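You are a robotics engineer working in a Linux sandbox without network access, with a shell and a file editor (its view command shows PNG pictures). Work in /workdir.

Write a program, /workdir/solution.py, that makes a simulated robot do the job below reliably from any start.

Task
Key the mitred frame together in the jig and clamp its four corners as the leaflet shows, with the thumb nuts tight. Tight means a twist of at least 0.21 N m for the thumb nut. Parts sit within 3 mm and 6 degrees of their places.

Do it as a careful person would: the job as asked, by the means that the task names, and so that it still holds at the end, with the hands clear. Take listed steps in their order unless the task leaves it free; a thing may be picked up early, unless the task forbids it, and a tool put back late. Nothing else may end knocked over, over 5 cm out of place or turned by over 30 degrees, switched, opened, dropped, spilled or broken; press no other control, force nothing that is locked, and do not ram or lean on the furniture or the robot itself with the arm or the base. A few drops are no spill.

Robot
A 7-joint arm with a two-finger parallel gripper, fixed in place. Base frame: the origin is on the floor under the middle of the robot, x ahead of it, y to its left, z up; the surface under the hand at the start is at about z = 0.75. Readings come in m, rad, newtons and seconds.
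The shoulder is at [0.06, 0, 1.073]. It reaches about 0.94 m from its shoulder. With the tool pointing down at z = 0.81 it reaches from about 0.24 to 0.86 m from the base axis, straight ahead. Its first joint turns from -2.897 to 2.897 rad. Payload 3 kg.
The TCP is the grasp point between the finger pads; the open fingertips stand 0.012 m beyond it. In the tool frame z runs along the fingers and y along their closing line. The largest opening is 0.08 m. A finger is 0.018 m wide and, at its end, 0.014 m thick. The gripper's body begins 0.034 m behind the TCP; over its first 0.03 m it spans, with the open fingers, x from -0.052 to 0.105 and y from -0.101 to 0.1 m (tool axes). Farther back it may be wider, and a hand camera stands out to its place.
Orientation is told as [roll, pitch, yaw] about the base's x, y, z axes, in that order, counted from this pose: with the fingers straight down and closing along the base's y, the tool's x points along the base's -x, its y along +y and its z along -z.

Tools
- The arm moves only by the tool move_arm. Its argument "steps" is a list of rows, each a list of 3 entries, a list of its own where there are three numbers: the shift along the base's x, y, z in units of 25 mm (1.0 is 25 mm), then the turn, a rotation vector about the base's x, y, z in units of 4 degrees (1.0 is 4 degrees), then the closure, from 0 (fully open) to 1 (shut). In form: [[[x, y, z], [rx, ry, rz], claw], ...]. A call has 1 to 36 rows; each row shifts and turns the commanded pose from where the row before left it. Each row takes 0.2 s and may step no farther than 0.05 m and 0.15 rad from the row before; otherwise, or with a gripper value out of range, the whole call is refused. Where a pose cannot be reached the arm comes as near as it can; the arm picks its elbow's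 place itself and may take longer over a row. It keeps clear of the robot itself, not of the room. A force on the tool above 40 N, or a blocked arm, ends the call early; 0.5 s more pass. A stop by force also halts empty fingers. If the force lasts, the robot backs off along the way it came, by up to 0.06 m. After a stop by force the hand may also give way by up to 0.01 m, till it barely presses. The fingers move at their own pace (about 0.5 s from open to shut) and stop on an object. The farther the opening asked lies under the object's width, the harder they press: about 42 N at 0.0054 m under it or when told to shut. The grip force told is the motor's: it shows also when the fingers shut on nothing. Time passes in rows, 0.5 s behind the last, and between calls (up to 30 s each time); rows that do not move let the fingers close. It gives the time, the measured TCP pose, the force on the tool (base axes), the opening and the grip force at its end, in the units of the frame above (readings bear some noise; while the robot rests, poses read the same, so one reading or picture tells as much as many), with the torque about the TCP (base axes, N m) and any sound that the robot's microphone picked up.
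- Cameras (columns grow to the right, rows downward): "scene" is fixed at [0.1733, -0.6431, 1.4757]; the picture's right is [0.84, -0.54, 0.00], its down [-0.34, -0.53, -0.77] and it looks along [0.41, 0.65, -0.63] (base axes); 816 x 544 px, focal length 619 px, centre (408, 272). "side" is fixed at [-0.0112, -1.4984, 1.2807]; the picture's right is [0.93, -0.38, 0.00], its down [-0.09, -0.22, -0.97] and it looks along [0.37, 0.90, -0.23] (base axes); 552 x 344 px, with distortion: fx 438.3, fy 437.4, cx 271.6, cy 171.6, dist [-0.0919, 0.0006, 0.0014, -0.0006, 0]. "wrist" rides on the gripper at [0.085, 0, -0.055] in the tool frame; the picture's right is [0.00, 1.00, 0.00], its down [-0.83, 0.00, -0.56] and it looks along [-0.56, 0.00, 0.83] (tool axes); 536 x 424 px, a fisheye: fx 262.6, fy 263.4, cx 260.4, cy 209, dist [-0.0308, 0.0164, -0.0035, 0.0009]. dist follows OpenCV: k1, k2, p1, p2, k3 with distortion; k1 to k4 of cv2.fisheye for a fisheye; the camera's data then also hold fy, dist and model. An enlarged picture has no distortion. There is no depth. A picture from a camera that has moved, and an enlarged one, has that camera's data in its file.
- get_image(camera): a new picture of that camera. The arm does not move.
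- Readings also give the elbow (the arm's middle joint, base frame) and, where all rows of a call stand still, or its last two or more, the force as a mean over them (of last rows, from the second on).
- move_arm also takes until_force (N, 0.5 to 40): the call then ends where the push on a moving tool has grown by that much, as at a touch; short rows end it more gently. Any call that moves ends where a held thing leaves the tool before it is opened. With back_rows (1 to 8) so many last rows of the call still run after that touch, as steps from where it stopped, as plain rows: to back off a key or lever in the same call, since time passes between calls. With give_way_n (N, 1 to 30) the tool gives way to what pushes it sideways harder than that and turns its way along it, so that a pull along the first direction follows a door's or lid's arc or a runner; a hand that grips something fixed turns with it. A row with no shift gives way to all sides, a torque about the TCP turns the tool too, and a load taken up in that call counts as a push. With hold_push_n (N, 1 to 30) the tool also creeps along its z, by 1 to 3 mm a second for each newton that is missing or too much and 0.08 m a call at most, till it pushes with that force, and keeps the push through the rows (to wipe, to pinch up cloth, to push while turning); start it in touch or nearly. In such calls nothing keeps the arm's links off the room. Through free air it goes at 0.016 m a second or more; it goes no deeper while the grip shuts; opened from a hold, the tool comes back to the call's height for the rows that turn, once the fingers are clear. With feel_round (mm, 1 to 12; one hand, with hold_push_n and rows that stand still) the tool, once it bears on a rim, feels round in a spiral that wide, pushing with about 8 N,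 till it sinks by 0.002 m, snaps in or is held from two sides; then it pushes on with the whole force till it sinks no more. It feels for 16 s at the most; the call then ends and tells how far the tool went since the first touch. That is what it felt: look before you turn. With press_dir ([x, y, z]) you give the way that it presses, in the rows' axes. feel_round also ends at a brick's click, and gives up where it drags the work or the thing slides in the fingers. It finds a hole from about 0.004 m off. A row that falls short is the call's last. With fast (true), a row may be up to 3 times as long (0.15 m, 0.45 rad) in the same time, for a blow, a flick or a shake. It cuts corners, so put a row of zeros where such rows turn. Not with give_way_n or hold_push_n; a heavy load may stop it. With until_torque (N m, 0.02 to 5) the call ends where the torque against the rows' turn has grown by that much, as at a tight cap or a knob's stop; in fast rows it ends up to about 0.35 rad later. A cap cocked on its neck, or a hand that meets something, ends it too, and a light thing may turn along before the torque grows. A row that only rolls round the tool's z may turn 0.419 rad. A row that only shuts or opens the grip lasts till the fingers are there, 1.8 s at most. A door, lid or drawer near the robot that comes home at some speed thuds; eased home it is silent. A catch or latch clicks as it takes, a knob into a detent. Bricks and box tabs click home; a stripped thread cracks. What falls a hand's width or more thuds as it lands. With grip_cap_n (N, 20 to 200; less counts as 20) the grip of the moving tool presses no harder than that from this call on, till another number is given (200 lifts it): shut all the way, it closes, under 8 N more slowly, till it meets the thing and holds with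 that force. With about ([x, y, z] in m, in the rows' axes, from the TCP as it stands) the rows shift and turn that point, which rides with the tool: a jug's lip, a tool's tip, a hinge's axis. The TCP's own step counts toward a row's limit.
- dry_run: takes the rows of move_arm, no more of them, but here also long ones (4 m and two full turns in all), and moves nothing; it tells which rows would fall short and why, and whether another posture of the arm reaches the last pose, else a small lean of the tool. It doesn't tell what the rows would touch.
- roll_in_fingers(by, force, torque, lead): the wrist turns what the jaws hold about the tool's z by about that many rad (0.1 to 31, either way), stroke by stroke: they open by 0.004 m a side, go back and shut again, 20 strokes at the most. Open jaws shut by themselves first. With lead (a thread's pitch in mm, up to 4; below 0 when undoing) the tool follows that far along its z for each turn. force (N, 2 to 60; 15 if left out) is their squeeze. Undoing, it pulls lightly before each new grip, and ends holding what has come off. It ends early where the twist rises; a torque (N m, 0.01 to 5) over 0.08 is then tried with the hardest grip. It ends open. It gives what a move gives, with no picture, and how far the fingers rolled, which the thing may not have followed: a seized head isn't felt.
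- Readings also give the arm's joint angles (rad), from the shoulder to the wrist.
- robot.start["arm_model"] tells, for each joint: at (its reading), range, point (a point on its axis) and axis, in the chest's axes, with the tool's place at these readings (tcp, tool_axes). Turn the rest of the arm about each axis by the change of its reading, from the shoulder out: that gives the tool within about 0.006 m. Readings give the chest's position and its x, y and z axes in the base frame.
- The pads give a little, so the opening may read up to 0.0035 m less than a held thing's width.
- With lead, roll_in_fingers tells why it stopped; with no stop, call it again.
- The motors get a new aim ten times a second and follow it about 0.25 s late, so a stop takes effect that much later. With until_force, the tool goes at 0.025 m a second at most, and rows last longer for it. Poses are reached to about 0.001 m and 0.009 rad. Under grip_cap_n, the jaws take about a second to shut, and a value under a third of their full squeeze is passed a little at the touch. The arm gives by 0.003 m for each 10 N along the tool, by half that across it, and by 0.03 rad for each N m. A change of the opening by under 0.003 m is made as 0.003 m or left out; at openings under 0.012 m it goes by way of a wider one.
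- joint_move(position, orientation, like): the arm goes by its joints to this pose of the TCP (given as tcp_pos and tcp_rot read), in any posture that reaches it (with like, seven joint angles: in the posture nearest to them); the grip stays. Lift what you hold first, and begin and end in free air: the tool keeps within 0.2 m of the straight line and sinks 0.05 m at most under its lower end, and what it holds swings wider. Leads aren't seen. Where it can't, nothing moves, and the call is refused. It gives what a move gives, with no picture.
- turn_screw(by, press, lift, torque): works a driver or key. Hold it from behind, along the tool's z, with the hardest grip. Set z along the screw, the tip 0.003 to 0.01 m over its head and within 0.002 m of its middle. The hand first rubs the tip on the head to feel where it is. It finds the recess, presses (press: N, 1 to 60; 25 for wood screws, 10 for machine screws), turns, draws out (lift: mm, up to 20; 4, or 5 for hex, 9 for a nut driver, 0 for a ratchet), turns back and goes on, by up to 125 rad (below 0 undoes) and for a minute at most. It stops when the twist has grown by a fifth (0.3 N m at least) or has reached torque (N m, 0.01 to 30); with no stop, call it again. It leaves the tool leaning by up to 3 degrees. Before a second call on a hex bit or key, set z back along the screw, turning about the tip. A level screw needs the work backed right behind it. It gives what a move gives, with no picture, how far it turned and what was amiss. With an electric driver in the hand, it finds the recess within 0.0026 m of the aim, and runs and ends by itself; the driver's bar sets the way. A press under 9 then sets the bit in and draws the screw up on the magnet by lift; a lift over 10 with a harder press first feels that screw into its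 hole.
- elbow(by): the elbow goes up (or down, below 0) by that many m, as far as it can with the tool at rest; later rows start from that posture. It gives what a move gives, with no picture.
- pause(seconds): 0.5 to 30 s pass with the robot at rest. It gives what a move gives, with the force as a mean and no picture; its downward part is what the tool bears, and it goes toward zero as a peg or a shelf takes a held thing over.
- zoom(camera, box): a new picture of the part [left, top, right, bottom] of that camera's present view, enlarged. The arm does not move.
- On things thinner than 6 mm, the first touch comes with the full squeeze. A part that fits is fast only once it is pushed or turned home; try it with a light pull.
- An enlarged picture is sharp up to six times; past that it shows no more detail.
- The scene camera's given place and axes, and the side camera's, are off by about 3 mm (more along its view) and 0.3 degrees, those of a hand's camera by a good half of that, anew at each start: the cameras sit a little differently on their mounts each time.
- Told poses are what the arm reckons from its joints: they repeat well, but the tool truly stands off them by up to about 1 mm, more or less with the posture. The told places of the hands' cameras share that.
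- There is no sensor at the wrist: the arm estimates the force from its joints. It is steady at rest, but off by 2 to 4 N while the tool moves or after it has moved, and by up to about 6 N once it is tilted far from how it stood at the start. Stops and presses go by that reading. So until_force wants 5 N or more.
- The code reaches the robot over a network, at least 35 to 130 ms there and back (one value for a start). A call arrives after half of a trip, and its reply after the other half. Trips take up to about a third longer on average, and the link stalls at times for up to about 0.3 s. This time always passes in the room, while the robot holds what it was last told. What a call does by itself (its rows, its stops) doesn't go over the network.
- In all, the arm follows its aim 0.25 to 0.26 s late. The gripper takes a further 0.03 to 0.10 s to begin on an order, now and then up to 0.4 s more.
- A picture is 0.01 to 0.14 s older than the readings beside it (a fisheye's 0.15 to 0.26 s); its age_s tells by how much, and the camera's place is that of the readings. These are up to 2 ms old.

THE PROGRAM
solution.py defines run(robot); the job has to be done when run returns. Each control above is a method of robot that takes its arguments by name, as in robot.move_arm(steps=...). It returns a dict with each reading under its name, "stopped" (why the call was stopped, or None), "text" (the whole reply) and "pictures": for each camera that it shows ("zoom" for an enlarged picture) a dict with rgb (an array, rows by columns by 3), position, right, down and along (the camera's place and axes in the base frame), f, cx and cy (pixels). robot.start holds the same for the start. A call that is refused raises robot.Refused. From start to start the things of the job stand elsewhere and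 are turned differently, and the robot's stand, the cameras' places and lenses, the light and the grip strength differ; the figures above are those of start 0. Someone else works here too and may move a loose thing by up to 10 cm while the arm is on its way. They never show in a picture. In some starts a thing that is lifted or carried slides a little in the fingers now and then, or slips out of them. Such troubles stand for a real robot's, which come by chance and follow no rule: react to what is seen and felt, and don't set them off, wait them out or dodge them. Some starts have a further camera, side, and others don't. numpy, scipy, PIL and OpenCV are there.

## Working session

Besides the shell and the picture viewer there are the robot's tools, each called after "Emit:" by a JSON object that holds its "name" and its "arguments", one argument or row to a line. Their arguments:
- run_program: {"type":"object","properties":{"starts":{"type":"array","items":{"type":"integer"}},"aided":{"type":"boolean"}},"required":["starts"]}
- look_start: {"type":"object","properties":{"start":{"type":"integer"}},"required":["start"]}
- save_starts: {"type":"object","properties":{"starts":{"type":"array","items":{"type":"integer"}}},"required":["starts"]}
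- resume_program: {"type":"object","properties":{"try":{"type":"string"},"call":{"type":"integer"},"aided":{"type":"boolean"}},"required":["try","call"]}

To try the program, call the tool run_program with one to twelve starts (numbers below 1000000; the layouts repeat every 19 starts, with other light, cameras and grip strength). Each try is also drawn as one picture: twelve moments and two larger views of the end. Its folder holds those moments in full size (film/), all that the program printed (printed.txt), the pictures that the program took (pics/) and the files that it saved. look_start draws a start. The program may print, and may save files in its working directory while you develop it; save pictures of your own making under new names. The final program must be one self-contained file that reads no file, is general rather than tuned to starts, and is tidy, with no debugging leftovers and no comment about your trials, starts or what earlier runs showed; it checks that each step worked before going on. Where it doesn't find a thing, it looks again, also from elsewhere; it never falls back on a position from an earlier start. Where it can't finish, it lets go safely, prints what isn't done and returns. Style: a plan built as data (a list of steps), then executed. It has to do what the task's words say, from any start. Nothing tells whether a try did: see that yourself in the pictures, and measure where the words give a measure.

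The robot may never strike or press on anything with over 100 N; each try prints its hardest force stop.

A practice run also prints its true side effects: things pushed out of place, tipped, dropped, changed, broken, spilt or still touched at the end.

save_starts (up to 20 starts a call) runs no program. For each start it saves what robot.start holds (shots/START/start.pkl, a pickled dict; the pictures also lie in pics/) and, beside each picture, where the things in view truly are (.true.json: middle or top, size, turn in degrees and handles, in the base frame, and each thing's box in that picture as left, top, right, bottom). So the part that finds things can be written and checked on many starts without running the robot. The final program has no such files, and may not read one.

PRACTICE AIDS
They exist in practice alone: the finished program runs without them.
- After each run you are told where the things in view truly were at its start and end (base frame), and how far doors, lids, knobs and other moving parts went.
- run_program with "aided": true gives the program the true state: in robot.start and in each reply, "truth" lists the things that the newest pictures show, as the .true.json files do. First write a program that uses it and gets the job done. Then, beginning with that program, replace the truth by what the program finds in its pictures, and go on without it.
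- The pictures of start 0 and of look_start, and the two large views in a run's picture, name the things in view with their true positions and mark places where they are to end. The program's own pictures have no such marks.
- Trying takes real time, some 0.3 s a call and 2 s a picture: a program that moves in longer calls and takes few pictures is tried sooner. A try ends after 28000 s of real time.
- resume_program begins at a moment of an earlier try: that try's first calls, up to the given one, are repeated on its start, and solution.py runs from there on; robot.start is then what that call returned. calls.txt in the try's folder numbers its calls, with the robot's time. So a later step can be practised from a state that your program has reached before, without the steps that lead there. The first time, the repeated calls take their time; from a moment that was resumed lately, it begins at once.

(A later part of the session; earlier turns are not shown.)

View /workdir/runs/047_start229/film.png

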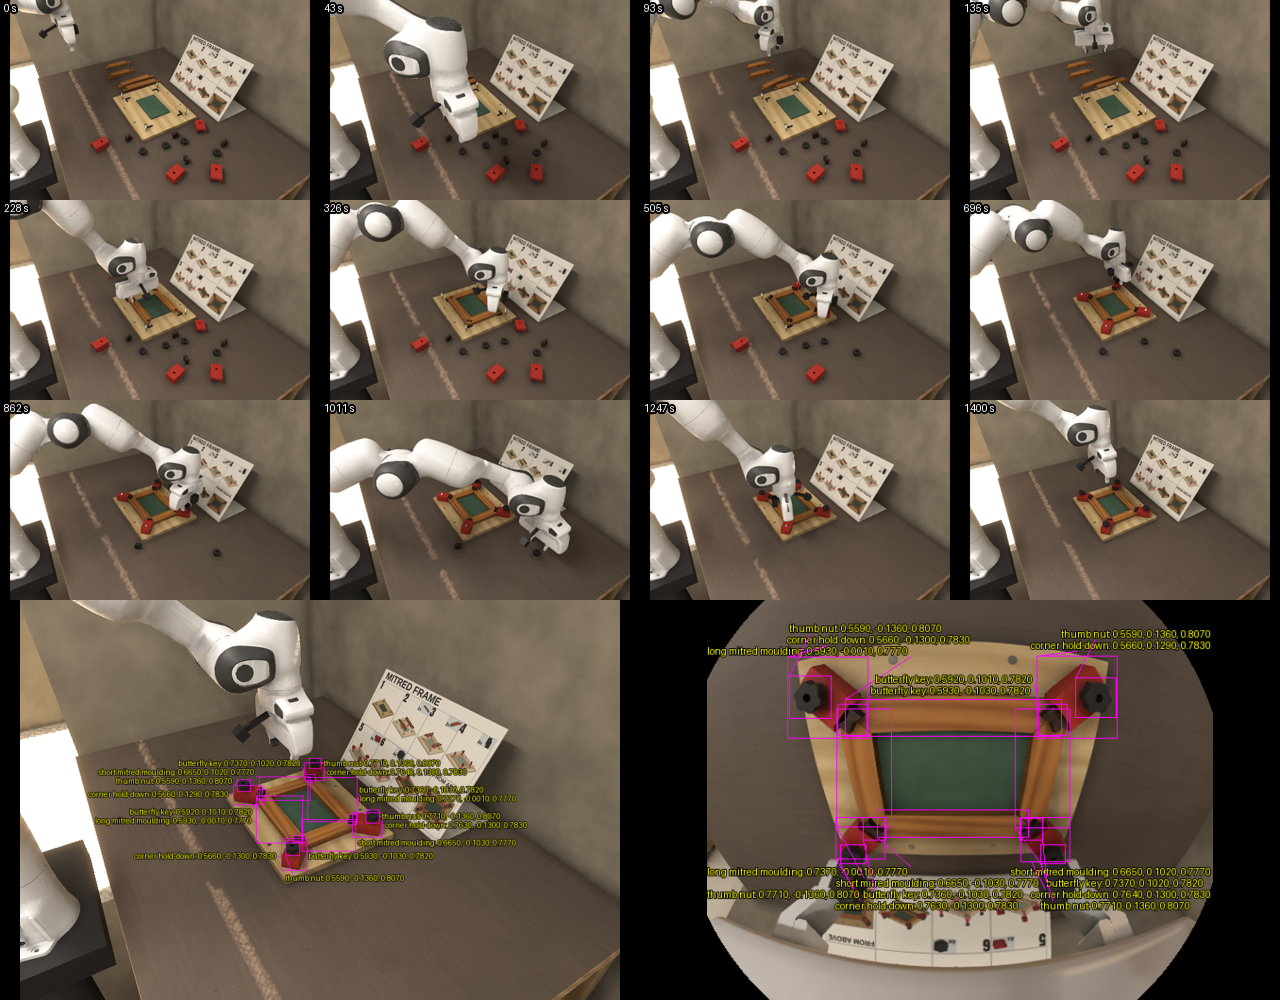

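```bash
cd /workdir && cat dev/build.py && ls dev && cat dev/probe4.py 2>/dev/null; for s in 228 229 230 231 232 233 234 235 236 237; do tail -1 runs/047_start$s/calls.txt; done
```

```text
import sys,glob,os,re
src=''.join(open(f).read() for f in sorted(glob.glob('/workdir/src/[a-z]_*.py')))
hooks=open('/workdir/dev/hooks.py').read()
devsrc=''.join(l for l in src.splitlines(True) if not l.rstrip().endswith('#final'))
open('/workdir/dev/sol.py','w').write(devsrc+hooks)
if len(sys.argv)>1:
    out=devsrc+hooks
    if sys.argv[1]=='dev': pass
    elif sys.argv[1].endswith('.pkl'): out+=f"\nDEV['resume']={os.path.abspath(sys.argv[1])!r}\n"
    else: out+=open(f'/workdir/dev/tail_{sys.argv[1]}.py').read()
else:
    out=''.join(l.replace('  #final','') for l in src.splitlines(True) if not l.rstrip().endswith('#dev'))
open('/workdir/solution.py','w').write(out)
__pycache__
basic.py
bench_id.py
build.py
common.py
conf.json
dims.py
ed.py
hooks.py
lg
m1.py
m2.py
m3.py
m4.py
mont.py
off.py
plot_curve.py
py
sol.py
t_bend.py
t_cal.py
t_cal2.py
t_col.py
t_d2.py
t_drag.py
t_grips.py
t_key.py
t_odd.py
t_plan.py
t_poses.py
t_stray.py
t_top.py
tail_collect.py
tail_drops.py
tail_exp.py
tail_probe.py
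tail_probe2.py
tail_probe3.py
tail_probe4.py
tail_survey.py
tail_try.py
v0.py
v1.py
822 1317.7 s move_arm
843 1399.8 s move_arm
781 1232.6 s move_arm
733 1209.9 s move_arm
755 1183.6 s move_arm
743 1177.2 s move_arm
842 1326.1 s move_arm
827 1299.7 s move_arm
779 1248.1 s move_arm
872 1379.0 s move_arm
```

```bash
cd /workdir && for k in 2 3 4; do echo "#### $k"; cat dev/tail_probe$k.py; done; ls runs | tail -30
```

```text
#### 2

def things(r):
    t = r['truth']
    return t['things'] if isinstance(t, dict) else t
def run(robot):
    first_look = robot.get_image(camera='wrist')
    robot.start = dict(robot.start, pictures=first_look['pictures'])
    w = Worker(robot); a, b = w.arm, w.bench
    DEV['arm'] = a; DEV['snaps'] = False
    a.closure = 0.0
    nuts = [t for t in things(first_look) if 'nut' in str(t.get('name', t))]

    mid = np.mean([t['centre'] for t in nuts], 0)
    b.jig = flat(*mid[:2], 0.768, 0)
    b.fitted = {s: s.place for s in SLOTS}
    b.leaflet = flat(mid[0] + 0.175, mid[1], LEAFLET_FOOT, 0) @ LEAFLET_LEAN
    def true_turn(at):
        seen = [t for t in things(robot.get_image(camera='wrist')) if 'nut' in str(t.get('name', t))]
        t = min(seen, key=lambda t: np.linalg.norm(np.array(t['centre'])[:2] - at[:2]))
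        return [v for k, v in t.items() if 'turn' in k or 'yaw' in k][0]
    for slot in SLOTS[-4:]:
        start, stroke = free_stroke(b.jig @ slot.place, b.obstacles(but=slot))
        at = start[:3, 3]
        y = yaw_and_lean(start)[0] - stroke / 2
        a.set_opening(0.048)
        w.travel(hand_pose(at + UP * 0.045, y))
        t0 = true_turn(at)
        home = hand_pose(at, y + wrap(t0 * DEG - y, 60 * DEG))
        out = []
        for n in (4, 7, 10, 15):
            w.go(raised(home, 0.035)); w.come_down(home, 'nut'); a.grip(0); w0 = a.opening; t = []; g = a.reading['gripper_force']
            for _ in range(n):
                a.roll(-DEG); t.append(a.twist)
            wide = a.opening - w0
            a.grip(0.048); w.go(raised(a.goal, 0.045))
            out.append('%d deg: twist %.2f prise %.1f nut %.1f' % (n, np.mean(t[-3:]), wide * 1e3, -wrap((true_turn(at) - t0) * DEG) / DEG))
        print(slot.name, 'grip', g, 'w %.1f' % (w0 * 1e3), ' | '.join(out))
#### 3

def things(r):
    t = r['truth']
    return t['things'] if isinstance(t, dict) else t
def run(robot):
    first_look = robot.get_image(camera='wrist')
    robot.start = dict(robot.start, pictures=first_look['pictures'])
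    w = Worker(robot); a, b = w.arm, w.bench
    DEV['arm'] = a; DEV['snaps'] = False
    a.closure = 0.0
    nuts = [t for t in things(first_look) if 'nut' in str(t.get('name', t))]

    mid = np.mean([t['centre'] for t in nuts], 0)
    b.jig = flat(*mid[:2], 0.768, 0)
    b.fitted = {s: s.place for s in SLOTS}
    b.leaflet = flat(mid[0] + 0.175, mid[1], LEAFLET_FOOT, 0) @ LEAFLET_LEAN
    def true_turn(at):
        seen = [t for t in things(robot.get_image(camera='wrist')) if 'nut' in str(t.get('name', t))]
        t = min(seen, key=lambda t: np.linalg.norm(np.array(t['centre'])[:2] - at[:2]))
        return [v for k, v in t.items() if 'turn' in k or 'yaw' in k][0]
    for slot in SLOTS[-4:-1]:
        start, stroke = free_stroke(b.jig @ slot.place, b.obstacles(but=slot))
        at = start[:3, 3]
        y = yaw_and_lean(start)[0] - stroke / 2
        a.set_opening(0.048)
        w.travel(hand_pose(at + UP * 0.045, y))
        t0 = true_turn(at)
        home = hand_pose(at, y + wrap(t0 * DEG - y, 60 * DEG))
        w.go(raised(home, 0.035)); w.come_down(home, 'nut'); a.grip(0)
        rows = []; y0 = yaw_and_lean(a.hand)[0]
        for step in [1.5] * 36 + [-1.5] * 60:
            a.roll(step * DEG)
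            rows.append(((yaw_and_lean(a.hand)[0] - y0) / DEG, wrap((true_turn(at) - t0) * DEG) / DEG, a.twist, a.opening * 1e3, a.reading['gripper_force']))
        np.save('curve%d.npy' % SLOTS.index(slot), np.array(rows))
        a.grip(0.048); w.go(raised(a.goal, 0.045))
#### 4

def things(r):
    t = r['truth']
    return t['things'] if isinstance(t, dict) else t
def run(robot):
    first_look = robot.get_image(camera='wrist')
    robot.start = dict(robot.start, pictures=first_look['pictures'])
    w = Worker(robot); a, b = w.arm, w.bench
    DEV['arm'] = a; DEV['snaps'] = False
    a.closure = 0.0
    nuts = [t for t in things(first_look) if 'nut' in str(t.get('name', t))]

    mid = np.mean([t['centre'] for t in nuts], 0)
    b.jig = flat(*mid[:2], 0.768, 0)
    b.fitted = {s: s.place for s in SLOTS}
    b.leaflet = flat(mid[0] + 0.175, mid[1], LEAFLET_FOOT, 0) @ LEAFLET_LEAN
    def true_turn(at):
        seen = [t for t in things(robot.get_image(camera='wrist')) if 'nut' in str(t.get('name', t))]
        t = min(seen, key=lambda t: np.linalg.norm(np.array(t['centre'])[:2] - at[:2]))
        return [v for k, v in t.items() if 'turn' in k or 'yaw' in k][0]
    for slot in SLOTS[-4:]:
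        start, stroke = free_stroke(b.jig @ slot.place, b.obstacles(but=slot))
        at = start[:3, 3]
        y = yaw_and_lean(start)[0] - stroke / 2
        a.set_opening(0.048)
        w.travel(hand_pose(at + UP * 0.045, y))
        t0 = true_turn(at)
        home = hand_pose(at, y + wrap(t0 * DEG - y, 60 * DEG))
        w.go(raised(home, 0.035)); w.come_down(home, 'nut'); a.grip(0)
        rows = []; y0 = yaw_and_lean(a.hand)[0]
        for step in [-2] * 14 + [2] * 8 + [-12] + [12, -12] * 3 + [-24, -24, -24]:
            a.roll(step * DEG)
            rows.append(((yaw_and_lean(a.hand)[0] - y0) / DEG, wrap((true_turn(at) - t0) * DEG) / DEG, a.twist, a.opening * 1e3, a.reading['gripper_force']))
            if 'crack' in a.reading['text'] or 'sound' in a.reading['text']: print(a.reading['text'][-200:])
        np.save('curve%d.npy' % SLOTS.index(slot), np.array(rows))
        a.grip(0.048); w.go(raised(a.goal, 0.045))
041_start213
041_start214
041_start215
041_start216
041_start217
041_start218
042_start219
042_start220
042_start221
042_start222
042_start223
042_start224
042_start225
042_start226
042_start227
043_start227
044_start227
045_start222
045_start23
046_start23
047_start228
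047_start229
047_start230
047_start231
047_start232
047_start233
047_start234
047_start235
047_start236
047_start237
```

Emit:
{"name": "run_program", "arguments": {
  "starts": [238,239,240,241,242,243,244,245,246]
}}

```text
start 238: the program ran to its end; ended at 1210 s after 767 calls; force stops 0; side effects: none; picture: runs/048_start238/film.png
truly, at the start (base frame, m): long mitred moulding middle [0.664, 0.278, 0.759], turned -175.0 degrees; short mitred moulding middle [0.678, 0.422, 0.759], turned 7.0 degrees; long mitred moulding middle [0.665, 0.343, 0.759], turned 0.0 degrees; short mitred moulding middle [0.767, 0.488, 0.759], turned -1.0 degrees; butterfly key middle [0.837, -0.161, 0.764], turned -121.0 degrees; corner hold-down middle [0.581, -0.207, 0.765], turned 131.0 degrees; butterfly key middle [0.466, 0.043, 0.764], turned 68.0 degrees; corner hold-down middle [0.401, -0.201, 0.765], turned -169.0 degrees; butterfly key middle [0.824, -0.27, 0.764], turned -56.0 degrees; corner hold-down middle [0.811, -0.404, 0.765], turned 152.0 degrees; butterfly key middle [0.738, -0.219, 0.764], turned -31.0 degrees; corner hold-down middle [0.651, -0.373, 0.765], turned -141.0 degrees; thumb nut middle [0.446, -0.401, 0.759], turned -35.0 degrees; thumb nut middle [0.409, -0.052, 0.759], turned 147.0 degrees; thumb nut middle [0.655, -0.227, 0.759], turned 84.0 degrees; thumb nut middle [0.682, -0.297, 0.759], turned -113.0 degrees
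truly, at the end (base frame, m): long mitred moulding middle [0.737, 0.05, 0.777], turned 90.0 degrees; short mitred moulding middle [0.665, 0.152, 0.777], turned 180.0 degrees; long mitred moulding middle [0.593, 0.05, 0.777], turned -90.0 degrees; short mitred moulding middle [0.665, -0.052, 0.777], turned 0.0 degrees; butterfly key middle [0.593, 0.152, 0.782], turned 44.0 degrees; corner hold-down middle [0.764, -0.079, 0.783], turned 135.0 degrees; butterfly key middle [0.737, -0.052, 0.782], turned 45.0 degrees; corner hold-down middle [0.567, 0.179, 0.783], turned -45.0 degrees; butterfly key middle [0.593, -0.052, 0.782], turned 135.0 degrees; corner hold-down middle [0.566, -0.079, 0.783], turned 45.0 degrees; butterfly key middle [0.737, 0.152, 0.782], turned -45.0 degrees; corner hold-down middle [0.764, 0.179, 0.783], turned -135.0 degrees; thumb nut middle [0.771, -0.086, 0.807], turned 77.0 degrees; thumb nut middle [0.771, 0.186, 0.807], turned -81.0 degrees; thumb nut middle [0.559, 0.186, 0.807], turned -135.0 degrees; thumb nut middle [0.559, -0.086, 0.807], turned 15.0 degrees
Done.

start 239: the program ran to its end; ended at 1279 s after 796 calls; force stops 0; side effects: none; picture: runs/048_start239/film.png
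truly, at the start (base frame, m): long mitred moulding middle [0.588, 0.277, 0.759], turned -177.0 degrees; short mitred moulding middle [0.735, 0.419, 0.759], turned 168.0 degrees; long mitred moulding middle [0.665, 0.343, 0.759], turned 0.0 degrees; short mitred moulding middle [0.495, 0.491, 0.759], turned 79.0 degrees; butterfly key middle [0.407, -0.35, 0.764], turned 114.0 degrees; corner hold-down middle [0.565, -0.194, 0.765], turned -30.0 degrees; butterfly key middle [0.447, -0.355, 0.764], turned -105.0 degrees; corner hold-down middle [0.812, -0.44, 0.765], turned -77.0 degrees; butterfly key middle [0.635, -0.247, 0.764], turned -11.0 degrees; corner hold-down middle [0.699, -0.228, 0.765], turned -51.0 degrees; butterfly key middle [0.61, -0.355, 0.764], turned -60.0 degrees; corner hold-down middle [0.327, -0.147, 0.765], turned -46.0 degrees; thumb nut middle [0.689, -0.323, 0.759], turned -7.0 degrees; thumb nut middle [0.746, -0.343, 0.759], turned 179.0 degrees; thumb nut middle [0.467, -0.155, 0.759], turned -140.0 degrees; thumb nut middle [0.804, -0.191, 0.759], turned 48.0 degrees
truly, at the end (base frame, m): long mitred moulding middle [0.737, 0.05, 0.777], turned 90.0 degrees; short mitred moulding middle [0.665, -0.052, 0.777], turned 0.0 degrees; long mitred moulding middle [0.593, 0.049, 0.777], turned -90.0 degrees; short mitred moulding middle [0.666, 0.152, 0.777], turned -180.0 degrees; butterfly key middle [0.593, -0.053, 0.782], turned 135.0 degrees; corner hold-down middle [0.764, -0.08, 0.783], turned 135.0 degrees; butterfly key middle [0.594, 0.151, 0.782], turned 46.0 degrees; corner hold-down middle [0.566, -0.079, 0.783], turned 45.0 degrees; butterfly key middle [0.737, 0.152, 0.782], turned 136.0 degrees; corner hold-down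 middle [0.764, 0.18, 0.783], turned -135.0 degrees; butterfly key middle [0.737, -0.052, 0.782], turned 45.0 degrees; corner hold-down middle [0.566, 0.179, 0.783], turned -45.0 degrees; thumb nut middle [0.771, 0.186, 0.807], turned 151.0 degrees; thumb nut middle [0.559, 0.186, 0.807], turned -21.0 degrees; thumb nut middle [0.559, -0.086, 0.807], turned 6.0 degrees; thumb nut middle [0.771, -0.086, 0.807], turned 130.0 degrees
fit the near long moulding: the long moulding is not where it was
Done.

start 240: the program ran to its end; ended at 1373 s after 860 calls; force stops 0; side effects: none; picture: runs/048_start240/film.png
truly, at the start (base frame, m): long mitred moulding middle [0.609, 0.381, 0.759], turned -179.0 degrees; short mitred moulding middle [0.579, 0.529, 0.759], turned -14.0 degrees; long mitred moulding middle [0.609, 0.453, 0.759], turned 0.0 degrees; short mitred moulding middle [0.628, 0.665, 0.759], turned -130.0 degrees; butterfly key middle [0.779, -0.058, 0.764], turned -139.0 degrees; corner hold-down middle [0.517, -0.091, 0.765], turned 158.0 degrees; butterfly key middle [0.872, -0.225, 0.764], turned 24.0 degrees; corner hold-down middle [0.543, -0.228, 0.765], turned -160.0 degrees; butterfly key middle [0.475, -0.231, 0.764], turned -155.0 degrees; corner hold-down middle [0.661, -0.292, 0.765], turned -41.0 degrees; butterfly key middle [0.842, 0.046, 0.764], turned 178.0 degrees; corner hold-down middle [0.51, -0.331, 0.765], turned -123.0 degrees; thumb nut middle [0.384, -0.19, 0.759], turned 108.0 degrees; thumb nut middle [0.686, -0.116, 0.759], turned -61.0 degrees; thumb nut middle [0.738, -0.203, 0.759], turned -83.0 degrees; thumb nut middle [0.597, -0.127, 0.759], turned -59.0 degrees
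truly, at the end (base frame, m): long mitred moulding middle [0.737, 0.15, 0.777], turned 90.0 degrees; short mitred moulding middle [0.665, 0.252, 0.777], turned 180.0 degrees; long mitred moulding middle [0.593, 0.15, 0.777], turned -90.0 degrees; short mitred moulding middle [0.665, 0.048, 0.777], turned 0.0 degrees; butterfly key middle [0.738, 0.252, 0.782], turned 135.0 degrees; corner hold-down middle [0.567, 0.279, 0.783], turned -45.0 degrees; butterfly key middle [0.593, 0.048, 0.782], turned 135.0 degrees; corner hold-down middle [0.567, 0.021, 0.783], turned 45.0 degrees; butterfly key middle [0.737, 0.049, 0.782], turned -135.0 degrees; corner hold-down middle [0.764, 0.28, 0.783], turned -136.0 degrees; butterfly key middle [0.593, 0.252, 0.782], turned 45.0 degrees; corner hold-down middle [0.764, 0.022, 0.783], turned 135.0 degrees; thumb nut middle [0.559, 0.014, 0.807], turned -91.0 degrees; thumb nut middle [0.771, 0.014, 0.807], turned 88.0 degrees; thumb nut middle [0.771, 0.286, 0.807], turned 109.0 degrees; thumb nut middle [0.559, 0.286, 0.807], turned 116.0 degrees
fit the near long moulding: the long moulding is not where it was
fit the far left butterfly key: the butterfly key slipped out of the fingers
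Done.

start 241: the program ran to its end; ended at 1113 s after 726 calls; force stops 0; side effects: none; picture: runs/048_start241/film.png
truly, at the start (base frame, m): long mitred moulding middle [0.637, 0.279, 0.759], turned 179.0 degrees; short mitred moulding middle [0.665, 0.41, 0.759], turned 0.0 degrees; long mitred moulding middle [0.676, 0.347, 0.759], turned 5.0 degrees; short mitred moulding middle [0.591, 0.547, 0.759], turned -92.0 degrees; butterfly key middle [0.619, -0.332, 0.764], turned -147.0 degrees; corner hold-down middle [0.606, -0.228, 0.765], turned 144.0 degrees; butterfly key middle [0.467, -0.107, 0.764], turned 69.0 degrees; corner hold-down middle [0.755, -0.279, 0.765], turned -1.0 degrees; butterfly key middle [0.618, -0.461, 0.764], turned 22.0 degrees; corner hold-down middle [0.707, -0.188, 0.765], turned -129.0 degrees; butterfly key middle [0.874, -0.37, 0.764], turned -41.0 degrees; corner hold-down middle [0.902, -0.287, 0.765], turned -136.0 degrees; thumb nut middle [0.748, -0.384, 0.759], turned -7.0 degrees; thumb nut middle [0.69, -0.483, 0.759], turned -179.0 degrees; thumb nut middle [0.419, -0.28, 0.759], turned 174.0 degrees; thumb nut middle [0.519, -0.283, 0.759], turned 6.0 degrees
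truly, at the end (base frame, m): long mitred moulding middle [0.737, 0.051, 0.777], turned 90.0 degrees; short mitred moulding middle [0.665, -0.052, 0.777], turned 0.0 degrees; long mitred moulding middle [0.593, 0.05, 0.777], turned -90.0 degrees; short mitred moulding middle [0.666, 0.152, 0.777], turned 180.0 degrees; butterfly key middle [0.737, -0.051, 0.782], turned -135.0 degrees; corner hold-down middle [0.566, 0.179, 0.783], turned -45.0 degrees; butterfly key middle [0.594, 0.153, 0.782], turned -135.0 degrees; corner hold-down middle [0.765, -0.079, 0.783], turned 135.0 degrees; butterfly key middle [0.737, 0.152, 0.782], turned 135.0 degrees; corner hold-down middle [0.765, 0.179, 0.783], turned -135.0 degrees; butterfly key middle [0.593, -0.052, 0.782], turned -44.0 degrees; corner hold-down middle [0.566, -0.08, 0.783], turned 45.0 degrees; thumb nut middle [0.559, 0.186, 0.807], turned 159.0 degrees; thumb nut middle [0.559, -0.086, 0.807], turned -64.0 degrees; thumb nut middle [0.771, -0.086, 0.807], turned -55.0 degrees; thumb nut middle [0.771, 0.186, 0.807], turned 158.0 degrees
Done.

start 242: the program ran to its end; ended at 1226 s after 764 calls; force stops 0; side effects: none; picture: runs/048_start242/film.png
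truly, at the start (base frame, m): long mitred moulding middle [0.648, 0.22, 0.759], turned -176.0 degrees; short mitred moulding middle [0.628, 0.382, 0.759], turned -3.0 degrees; long mitred moulding middle [0.685, 0.297, 0.759], turned -6.0 degrees; short mitred moulding middle [0.567, 0.519, 0.759], turned -66.0 degrees; butterfly key middle [0.626, -0.217, 0.764], turned -122.0 degrees; corner hold-down middle [0.521, -0.256, 0.765], turned 172.0 degrees; butterfly key middle [0.703, -0.205, 0.764], turned 156.0 degrees; corner hold-down middle [0.791, -0.322, 0.765], turned 122.0 degrees; butterfly key middle [0.533, -0.36, 0.764], turned 151.0 degrees; corner hold-down middle [0.53, -0.423, 0.765], turned -23.0 degrees; butterfly key middle [0.732, -0.358, 0.764], turned 98.0 degrees; corner hold-down middle [0.856, -0.399, 0.765], turned 7.0 degrees; thumb nut middle [0.458, -0.087, 0.759], turned 92.0 degrees; thumb nut middle [0.326, -0.129, 0.759], turned -30.0 degrees; thumb nut middle [0.76, -0.233, 0.759], turned 106.0 degrees; thumb nut middle [0.603, -0.529, 0.759], turned -100.0 degrees
truly, at the end (base frame, m): long mitred moulding middle [0.593, 0.0, 0.777], turned -90.0 degrees; short mitred moulding middle [0.665, -0.102, 0.777], turned 0.0 degrees; long mitred moulding middle [0.737, 0.0, 0.777], turned 90.0 degrees; short mitred moulding middle [0.664, 0.102, 0.777], turned 180.0 degrees; butterfly key middle [0.592, 0.102, 0.782], turned 45.0 degrees; corner hold-down middle [0.765, 0.128, 0.783], turned -135.0 degrees; butterfly key middle [0.736, -0.103, 0.782], turned -134.0 degrees; corner hold-down middle [0.566, 0.13, 0.783], turned -45.0 degrees; butterfly key middle [0.593, -0.102, 0.782], turned 136.0 degrees; corner hold-down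 middle [0.765, -0.129, 0.783], turned 135.0 degrees; butterfly key middle [0.737, 0.102, 0.782], turned -44.0 degrees; corner hold-down middle [0.566, -0.129, 0.783], turned 45.0 degrees; thumb nut middle [0.771, -0.136, 0.807], turned -121.0 degrees; thumb nut middle [0.559, -0.136, 0.807], turned 123.0 degrees; thumb nut middle [0.771, 0.136, 0.807], turned -160.0 degrees; thumb nut middle [0.559, 0.136, 0.807], turned 37.0 degrees
fit the far long moulding: the long moulding is not where it was
fit the far long moulding: the long moulding slipped out of the fingers
Done.

start 243: the program ran to its end; ended at 1219 s after 780 calls; force stops 0; side effects: none; picture: runs/048_start243/film.png
truly, at the start (base frame, m): long mitred moulding middle [0.711, 0.265, 0.759], turned 178.0 degrees; short mitred moulding middle [0.649, 0.58, 0.759], turned -154.0 degrees; long mitred moulding middle [0.574, 0.331, 0.759], turned 3.0 degrees; short mitred moulding middle [0.516, 0.437, 0.759], turned 175.0 degrees; butterfly key middle [0.839, 0.133, 0.764], turned 153.0 degrees; corner hold-down middle [0.558, -0.22, 0.765], turned -83.0 degrees; butterfly key middle [0.574, -0.329, 0.764], turned 160.0 degrees; corner hold-down middle [0.75, -0.417, 0.765], turned 76.0 degrees; butterfly key middle [0.572, -0.284, 0.764], turned -70.0 degrees; corner hold-down middle [0.658, -0.223, 0.765], turned 45.0 degrees; butterfly key middle [0.419, -0.065, 0.764], turned 31.0 degrees; corner hold-down middle [0.455, -0.131, 0.765], turned -131.0 degrees; thumb nut middle [0.435, 0.051, 0.759], turned -20.0 degrees; thumb nut middle [0.821, -0.23, 0.759], turned -35.0 degrees; thumb nut middle [0.903, -0.266, 0.759], turned -106.0 degrees; thumb nut middle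 [0.776, -0.316, 0.759], turned 125.0 degrees
truly, at the end (base frame, m): long mitred moulding middle [0.593, 0.051, 0.777], turned -90.0 degrees; short mitred moulding middle [0.666, -0.052, 0.777], turned 0.0 degrees; long mitred moulding middle [0.737, 0.051, 0.777], turned 90.0 degrees; short mitred moulding middle [0.665, 0.152, 0.777], turned -180.0 degrees; butterfly key middle [0.594, -0.051, 0.782], turned -45.0 degrees; corner hold-down middle [0.765, 0.179, 0.783], turned -135.0 degrees; butterfly key middle [0.737, -0.052, 0.782], turned -135.0 degrees; corner hold-down middle [0.567, -0.079, 0.783], turned 45.0 degrees; butterfly key middle [0.593, 0.152, 0.782], turned -135.0 degrees; corner hold-down middle [0.765, -0.079, 0.783], turned 135.0 degrees; butterfly key middle [0.737, 0.153, 0.782], turned 135.0 degrees; corner hold-down middle [0.566, 0.179, 0.783], turned -45.0 degrees; thumb nut middle [0.771, 0.186, 0.807], turned 165.0 degrees; thumb nut middle [0.559, 0.186, 0.807], turned 110.0 degrees; thumb nut middle [0.559, -0.086, 0.807], turned -39.0 degrees; thumb nut middle [0.771, -0.086, 0.807], turned -96.0 degrees
Done.

start 244: the program ran to its end; ended at 1194 s after 772 calls; force stops 0; side effects: none; picture: runs/048_start244/film.png
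truly, at the start (base frame, m): long mitred moulding middle [0.622, 0.366, 0.759], turned -177.0 degrees; short mitred moulding middle [0.664, 0.528, 0.759], turned 16.0 degrees; long mitred moulding middle [0.693, 0.437, 0.759], turned 0.0 degrees; short mitred moulding middle [0.558, 0.646, 0.759], turned 155.0 degrees; butterfly key middle [0.849, 0.067, 0.764], turned -83.0 degrees; corner hold-down middle [0.687, -0.349, 0.765], turned -52.0 degrees; butterfly key middle [0.565, -0.077, 0.764], turned 79.0 degrees; corner hold-down middle [0.715, -0.123, 0.765], turned 127.0 degrees; butterfly key middle [0.713, -0.282, 0.764], turned -76.0 degrees; corner hold-down middle [0.414, -0.199, 0.765], turned 44.0 degrees; butterfly key middle [0.486, -0.093, 0.764], turned -56.0 degrees; corner hold-down middle [0.829, -0.149, 0.765], turned 28.0 degrees; thumb nut middle [0.54, -0.216, 0.759], turned 177.0 degrees; thumb nut middle [0.315, 0.059, 0.759], turned 135.0 degrees; thumb nut middle [0.459, -0.037, 0.759], turned -98.0 degrees; thumb nut middle [0.787, -0.064, 0.759], turned -37.0 degrees
truly, at the end (base frame, m): long mitred moulding middle [0.593, 0.149, 0.777], turned -90.0 degrees; short mitred moulding middle [0.665, 0.252, 0.777], turned -180.0 degrees; long mitred moulding middle [0.737, 0.149, 0.777], turned 90.0 degrees; short mitred moulding middle [0.665, 0.048, 0.777], turned 0.0 degrees; butterfly key middle [0.592, 0.048, 0.782], turned -45.0 degrees; corner hold-down middle [0.567, 0.279, 0.783], turned -45.0 degrees; butterfly key middle [0.738, 0.252, 0.782], turned 134.0 degrees; corner hold-down middle [0.765, 0.279, 0.783], turned -135.0 degrees; butterfly key middle [0.593, 0.251, 0.782], turned -135.0 degrees; corner hold-down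 middle [0.566, 0.021, 0.783], turned 45.0 degrees; butterfly key middle [0.737, 0.048, 0.782], turned 45.0 degrees; corner hold-down middle [0.764, 0.021, 0.783], turned 135.0 degrees; thumb nut middle [0.559, 0.286, 0.807], turned -24.0 degrees; thumb nut middle [0.559, 0.014, 0.807], turned -95.0 degrees; thumb nut middle [0.771, 0.014, 0.807], turned 24.0 degrees; thumb nut middle [0.771, 0.286, 0.807], turned 45.0 degrees
fit the far right butterfly key: the butterfly key is not where it was
fit the near right hold-down: the hold-down slipped out of the fingers
Done.

start 245: the program ran to its end; ended at 1451 s after 901 calls; force stops 0; side effects: none; picture: runs/048_start245/film.png
truly, at the start (base frame, m): long mitred moulding middle [0.602, 0.373, 0.759], turned 177.0 degrees; short mitred moulding middle [0.764, 0.531, 0.759], turned 16.0 degrees; long mitred moulding middle [0.662, 0.437, 0.759], turned 0.0 degrees; short mitred moulding middle [0.515, 0.535, 0.759], turned -29.0 degrees; butterfly key middle [0.731, -0.22, 0.764], turned -44.0 degrees; corner hold-down middle [0.472, -0.1, 0.765], turned -5.0 degrees; butterfly key middle [0.946, -0.121, 0.764], turned 90.0 degrees; corner hold-down middle [0.531, -0.288, 0.765], turned 82.0 degrees; butterfly key middle [0.61, -0.079, 0.764], turned -49.0 degrees; corner hold-down middle [0.722, -0.124, 0.765], turned -112.0 degrees; butterfly key middle [0.836, -0.135, 0.764], turned -170.0 degrees; corner hold-down middle [0.634, -0.18, 0.765], turned 79.0 degrees; thumb nut middle [0.352, -0.161, 0.759], turned -113.0 degrees; thumb nut middle [0.468, 0.08, 0.759], turned 92.0 degrees; thumb nut middle [0.444, -0.276, 0.759], turned 88.0 degrees; thumb nut middle [0.765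, -0.052, 0.759], turned -6.0 degrees
truly, at the end (base frame, m): long mitred moulding middle [0.737, 0.15, 0.777], turned 90.0 degrees; short mitred moulding middle [0.665, 0.048, 0.777], turned 0.0 degrees; long mitred moulding middle [0.593, 0.15, 0.777], turned -90.0 degrees; short mitred moulding middle [0.664, 0.252, 0.777], turned 180.0 degrees; butterfly key middle [0.736, 0.048, 0.782], turned 46.0 degrees; corner hold-down middle [0.566, 0.021, 0.783], turned 45.0 degrees; butterfly key middle [0.592, 0.048, 0.782], turned 135.0 degrees; corner hold-down middle [0.565, 0.28, 0.783], turned -45.0 degrees; butterfly key middle [0.736, 0.251, 0.782], turned -44.0 degrees; corner hold-down middle [0.764, 0.279, 0.783], turned -135.0 degrees; butterfly key middle [0.593, 0.252, 0.782], turned 45.0 degrees; corner hold-down middle [0.763, 0.021, 0.783], turned 135.0 degrees; thumb nut middle [0.559, 0.014, 0.807], turned 149.0 degrees; thumb nut middle [0.771, 0.286, 0.807], turned -69.0 degrees; thumb nut middle [0.771, 0.014, 0.807], turned -151.0 degrees; thumb nut middle [0.559, 0.286, 0.807], turned 179.0 degrees
fit the far long moulding: the long moulding is not where it was
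fit the left short moulding: the short moulding slipped out of the fingers
fit the left short moulding: the short moulding slipped out of the fingers
screw on the near left thumb nut: the thumb nut slipped out of the fingers
screw on the near left thumb nut: the thumb nut cannot be gripped as it lies
Done.

start 246: the program ran to its end; ended at 1235 s after 753 calls; force stops 1, the hardest at 40 N; side effects: none; picture: runs/048_start246/film.png
truly, at the start (base frame, m): long mitred moulding middle [0.706, 0.37, 0.759], turned 174.0 degrees; short mitred moulding middle [0.683, 0.523, 0.759], turned -4.0 degrees; long mitred moulding middle [0.676, 0.444, 0.759], turned 3.0 degrees; short mitred moulding middle [0.583, 0.673, 0.759], turned -70.0 degrees; butterfly key middle [0.443, -0.089, 0.764], turned 21.0 degrees; corner hold-down middle [0.424, 0.074, 0.765], turned 3.0 degrees; butterfly key middle [0.842, 0.044, 0.764], turned -60.0 degrees; corner hold-down middle [0.74, -0.265, 0.765], turned 74.0 degrees; butterfly key middle [0.667, -0.043, 0.764], turned 161.0 degrees; corner hold-down middle [0.93, -0.182, 0.765], turned 148.0 degrees; butterfly key middle [0.527, -0.059, 0.764], turned -145.0 degrees; corner hold-down middle [0.715, -0.141, 0.765], turned 113.0 degrees; thumb nut middle [0.647, -0.181, 0.759], turned -74.0 degrees; thumb nut middle [0.831, -0.062, 0.759], turned -8.0 degrees; thumb nut middle [0.797, -0.19, 0.759], turned 91.0 degrees; thumb nut middle [0.467, -0.158, 0.759], turned -92.0 degrees
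truly, at the end (base frame, m): long mitred moulding middle [0.737, 0.15, 0.777], turned 90.0 degrees; short mitred moulding middle [0.665, 0.252, 0.777], turned 180.0 degrees; long mitred moulding middle [0.593, 0.15, 0.777], turned -90.0 degrees; short mitred moulding middle [0.665, 0.048, 0.777], turned 0.0 degrees; butterfly key middle [0.737, 0.048, 0.782], turned 45.0 degrees; corner hold-down middle [0.566, 0.279, 0.783], turned -45.0 degrees; butterfly key middle [0.593, 0.252, 0.782], turned -135.0 degrees; corner hold-down middle [0.764, 0.021, 0.783], turned 134.0 degrees; butterfly key middle [0.593, 0.048, 0.782], turned 135.0 degrees; corner hold-down middle [0.566, 0.021, 0.783], turned 45.0 degrees; butterfly key middle [0.737, 0.251, 0.782], turned -45.0 degrees; corner hold-down middle [0.763, 0.279, 0.783], turned -135.0 degrees; thumb nut middle [0.559, 0.014, 0.807], turned 87.0 degrees; thumb nut middle [0.771, 0.014, 0.807], turned 143.0 degrees; thumb nut middle [0.771, 0.286, 0.807], turned -71.0 degrees; thumb nut middle [0.559, 0.286, 0.807], turned 50.0 degrees
fit the far left hold-down: the arm fell short of its goal
Done.
```

```bash
cd /workdir && cat dev/t_poses.py && awk '{t=$2; if (NR>1 && t-p>7) print prev, " -> ", $0; p=t; prev=$0}' runs/048_start246/calls.txt | head -50; grep -v "move_arm\|get_image\|zoom" runs/048_start246/calls.txt | head; grep -n -i "stop\|force" runs/048_start246/calls.txt | head
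```

```text
from off import *
import json,glob,sys
run,a,b=sys.argv[1],float(sys.argv[2]),float(sys.argv[3])
calls=[l.split() for l in open(f'/workdir/runs/{run}/calls.txt')]
fs=sorted((f for f in glob.glob(f'/workdir/runs/{run}/pics/*.json') if not f.split('/')[-1].startswith('000')), key=lambda f:int(f.split('/')[-1].split('_')[0]))
k=0
for c in calls:
    t=float(c[1]); txt=''
    if c[3] in('get_image','zoom'):
        j=json.load(open(fs[k])); k+=1
        if c[3]=='zoom': continue
        told=frame(j['position'],np.array([j['right'],j['down'],j['along']]).T); told[:3,:3]=Rotation.from_matrix(told[:3,:3]).as_matrix()
        h=told@inverse(MOUNT)
        txt='%s %s roll %.0f lean %s'%(fs[k-1].split('/')[-1][:-5],h[:3,3].round(3),roll_of(h)/DEG,(yaw_and_lean(h)[1]/DEG).round())
    if a<=t<=b: print(c[0],t,c[3][:5],txt, end='\n' if txt else ' | ')
1 0.2 s get_image  ->  2 7.5 s move_arm
95 130.0 s move_arm  ->  96 137.2 s move_arm
126 184.1 s zoom  ->  127 193.8 s move_arm
268 350.5 s move_arm  ->  269 368.9 s move_arm
323 431.7 s zoom  ->  324 440.3 s move_arm
326 440.9 s zoom  ->  327 448.6 s move_arm
375 515.9 s move_arm  ->  376 524.0 s move_arm
383 529.5 s move_arm  ->  384 539.0 s move_arm
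388 549.1 s move_arm  ->  389 557.2 s move_arm
460 693.2 s zoom  ->  461 700.9 s move_arm
468 707.4 s move_arm  ->  469 714.5 s move_arm
479 729.4 s move_arm  ->  480 737.5 s move_arm
586 910.7 s move_arm  ->  587 918.8 s move_arm
655 1047.3 s zoom  ->  656 1054.8 s move_arm
663 1061.2 s move_arm  ->  664 1068.6 s move_arm
678 1088.7 s move_arm  ->  679 1096.8 s move_arm
11 30.4 s joint_move
48 65.9 s joint_move
```

```bash
cd /workdir && cat src/d_arm.py
```

```text
# --------------------------------------------------------------------------- the arm

SHOULDER = np.array([0.06, 0.0, 1.073])
ARM_LENGTHS = (0.3266, 0.3928)          # from the shoulder to the elbow, and on to the wrist
BACK_BEND = 18 * DEG                    # of the fingers, from the line through the elbow and the wrist
ROLL_RANGE = (-108 * DEG, 198 * DEG)    # the hand's yaw, counted from the bearing of its place
STILL = [0.0, 0.0, 0.0]


def hand_pose(place, yaw, lean=STILL):
    """Fingers down, turned by yaw and then leant by a level rotation vector."""
    return frame(place, turn(lean) @ turn((0, 0, yaw)) @ FINGERS_DOWN)


def bearing(place):
    return np.arctan2(place[1] - SHOULDER[1], place[0] - SHOULDER[0])


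def yaw_and_lean(hand):
    """The inverse of hand_pose, with the yaw that the wrist's range has."""
    lean = turn_onto(-UP, hand[:3, 2])
    middle = bearing(hand[:3, 3]) + np.mean(ROLL_RANGE)
    return middle + wrap(yaw_of(turn(-lean) @ hand[:3, :3] @ FINGERS_DOWN) - middle), lean


def wrist_of(hand):
    """Where the forearm ends."""
    flange = hand[:3, 3] - 0.207 * hand[:3, 2]
    return flange + 0.088 * unit((SHOULDER - flange) @ hand[:3, :2] @ hand[:3, :2].T)


def roll_of(hand):
    return yaw_and_lean(hand)[0] - bearing(hand[:3, 3])


def reach_left(hand):
    """By how much the arm could still stretch or fold with the hand there; below 0 it cannot."""
    stretch = np.linalg.norm(wrist_of(hand) - SHOULDER)
    return min(0.719 - stretch, stretch - 0.24)


def bend_left(hand):
    """By how much the wrist could still bend back with the hand there and the elbow up; below 0 it cannot."""
    to_wrist, (upper, fore) = wrist_of(hand) - SHOULDER, ARM_LENGTHS
    stretch, outwards = np.linalg.norm(to_wrist), unit(to_wrist * [1, 1, 0])
    at_wrist = np.arccos(np.clip((stretch ** 2 + fore ** 2 - upper ** 2) / (2 * stretch * fore), -1, 1))
    forearm, fingers = (np.arctan2(way @ outwards, -way[2]) for way in (to_wrist, hand[:3, 2]))
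    return forearm - at_wrist - fingers + BACK_BEND


def ease_of(hand):
    """Below 0 where the arm cannot take the pose; up to 1 where it has room to spare."""
    roll = roll_of(hand)
    return min(reach_left(hand) / 0.02, bend_left(hand) / 0.25,
               (roll - ROLL_RANGE[0]) / 0.5, (ROLL_RANGE[1] - roll) / 0.5, 1.0)


def between(start, goal, stride=0.04, swing=0.13, ease=True):
    """The poses of a straight move, the goal included, on which the wrist stays in its range."""
    (yaw_a, lean_a), (yaw_b, lean_b) = yaw_and_lean(start), yaw_and_lean(goal)
    way = goal[:3, 3] - start[:3, 3]
    turned = np.hypot(yaw_b - yaw_a, np.linalg.norm(lean_b - lean_a))
    count = max(1, int(np.ceil(max(np.linalg.norm(way) / stride, turned / swing) - 1e-6)))
    weights = np.r_[0.4, np.ones(count - 1), 0.6] if ease and count > 1 else np.ones(count)
    return [hand_pose(start[:3, 3] + way * share, yaw_a + (yaw_b - yaw_a) * share, lean_a + (lean_b - lean_a) * share)
            for share in np.cumsum(weights) / weights.sum()]


class Setback(Exception):
    """Something went wrong that another go may mend."""


class Arm:
    """The robot's controls, with all poses in the frame in which its hand camera is told."""

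    def __init__(self, robot):
        self.robot, self.reading = robot, robot.start
        self.lens = robot.start["pictures"]["wrist"]
        self.camera_error = np.eye(4)   # the camera's true pose, from its told one
        self.offset = np.zeros(3)       # the hand's place as its camera tells it, from the TCP's reading
        self.goal = self.hand           # where the rows have sent the hand; each picture sets it right
        self.closure = 0.0

    @property
    def hand(self):
        axes = Rotation.from_euler("xyz", self.reading["tcp_rot"]).as_matrix()
        return frame(self.reading["tcp_pos"] + self.offset, axes @ FINGERS_DOWN)

    @property
    def opening(self):
        return self.reading["gripper_width"]

    @property
    def twist(self):
        """How hard the thing in the fingers resists being turned clockwise."""
        return self.reading["wrist_torque"][2]

    @property
    def wound_up(self):
        """Whether the upper arm has twisted far from its plain posture, as it does little by little."""
        return abs(self.reading["joint angles"][2]) > 0.75

    def call(self, control, **arguments):
        """Runs a control that leaves the hand wherever it ends."""
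        self.reading = control(**arguments)
        self.goal = self.hand

    def run(self, poses, rest=0, **options):
        """Goes through the poses, a row for each; tells whether it got to the end."""
        poses = [self.goal, *poses]
        rows = [[((b[:3, 3] - a[:3, 3]) / 0.025).tolist(), (turn_between(a, b) / (4 * DEG)).tolist(), self.closure]
                for a, b in zip(poses, poses[1:])] + [[STILL, STILL, self.closure]] * rest
        for start in range(0, len(rows), 36):
            self.call(self.robot.move_arm, steps=rows[start:start + 36], **options)
            if self.reading["stopped"]:
                if 'asked' not in self.reading['stopped'] and 'sank' not in self.reading['stopped']: log('STOPPED', self.reading['stopped'], self.hand[:3, 3], self.reading['contact_force'])  #dev
                return False
        self.goal = poses[-1]
        return True

    def move(self, *goals):
        """Goes straight from goal to goal and comes to rest; tells whether it got to the end."""
        return self.run([pose for a, b in zip([self.goal, *goals], goals) for pose in between(a, b)], rest=2)

    def feel_to(self, goal, force=6.0):
        """A slow move that ends at a touch; tells whether it got to the goal untouched."""
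        return self.run(between(self.goal, goal, 4 * MM, ease=False), until_force=force)

    def roll(self, angle, step=24 * DEG, **options):
        """Turns the hand about the upright through its TCP; tells whether it got to the end."""
        count = int(np.ceil(abs(angle) / step - 1e-6))
        pivot = frame(self.goal[:3, 3])
        return self.run([nudge(pivot, leeway(yaw=share * angle / DEG)) @ self.goal
                         for share in np.arange(1, count + 1) / count], rest=2, **options)

    def unwind(self):
        """Goes back to the plain posture and to the same pose, if the robot finds a way. The hand needs free air."""
        joints, ahead = self.reading["joint angles"], bearing(self.hand[:3, 3])
        plain = [ahead, joints[1] * np.cos(joints[0] - ahead), 0, joints[3], 0, joints[5], -roll_of(self.hand)]
        with suppress(self.robot.Refused):
            self.call(self.robot.joint_move, position=self.reading["tcp_pos"], orientation=self.reading["tcp_rot"],
                      like=[float(angle) for angle in plain])
        log('unwound', np.array(joints), np.array(self.reading['joint angles']))  #dev

    def set_opening(self, opening):
        self.closure = float(np.clip(1 - opening / FULL_OPENING, 0, 1))

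    def grip(self, opening):
        self.set_opening(opening)
        self.run([], rest=1)

    def view_from(self, picture):
        told = frame(picture["position"], np.array([picture["right"], picture["down"], picture["along"]]).T)
        told[:3, :3] = Rotation.from_matrix(told[:3, :3]).as_matrix()
        hand = self.goal = told @ inverse(MOUNT)
        self.offset = hand[:3, 3] - self.reading["tcp_pos"]
        return View(picture["rgb"], told @ self.camera_error, (picture["f"], picture.get("fy", picture["f"])),
                    (picture["cx"], picture["cy"]), picture["dist"] if picture.get("model") == "fisheye" else None,
                    hand, self.opening)

    def look(self):
        return self.view_from(self.robot.get_image(camera="wrist")["pictures"]["wrist"])

    def zoom(self, points, margin=5 * MM):
        """An enlarged picture of the points and a margin round them, as far as the camera has them in view."""
        lens = self.lens
        whole = View(lens["rgb"], self.hand @ MOUNT @ self.camera_error, (lens["f"], lens["fy"]),
                     (lens["cx"], lens["cy"]), lens["dist"])
        points = np.reshape(points, (-1, 3))
        pixels = whole.project((points[:, None] + np.vstack([np.eye(3), -np.eye(3)]) * margin).reshape(-1, 3))
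        low, high = (np.clip(end, [40, 0], whole.size - [40, 30]) for end in (pixels.min(0), pixels.max(0)))
        half = np.clip((high - low).max() / 2, 32, 170)
        middle = np.clip((low + high) / 2, half, whole.size - half)
        window = [int(value) for value in (*(middle - half), *(middle + half))]
        return self.view_from(self.robot.zoom(camera="wrist", box=window)["pictures"]["zoom"])
```

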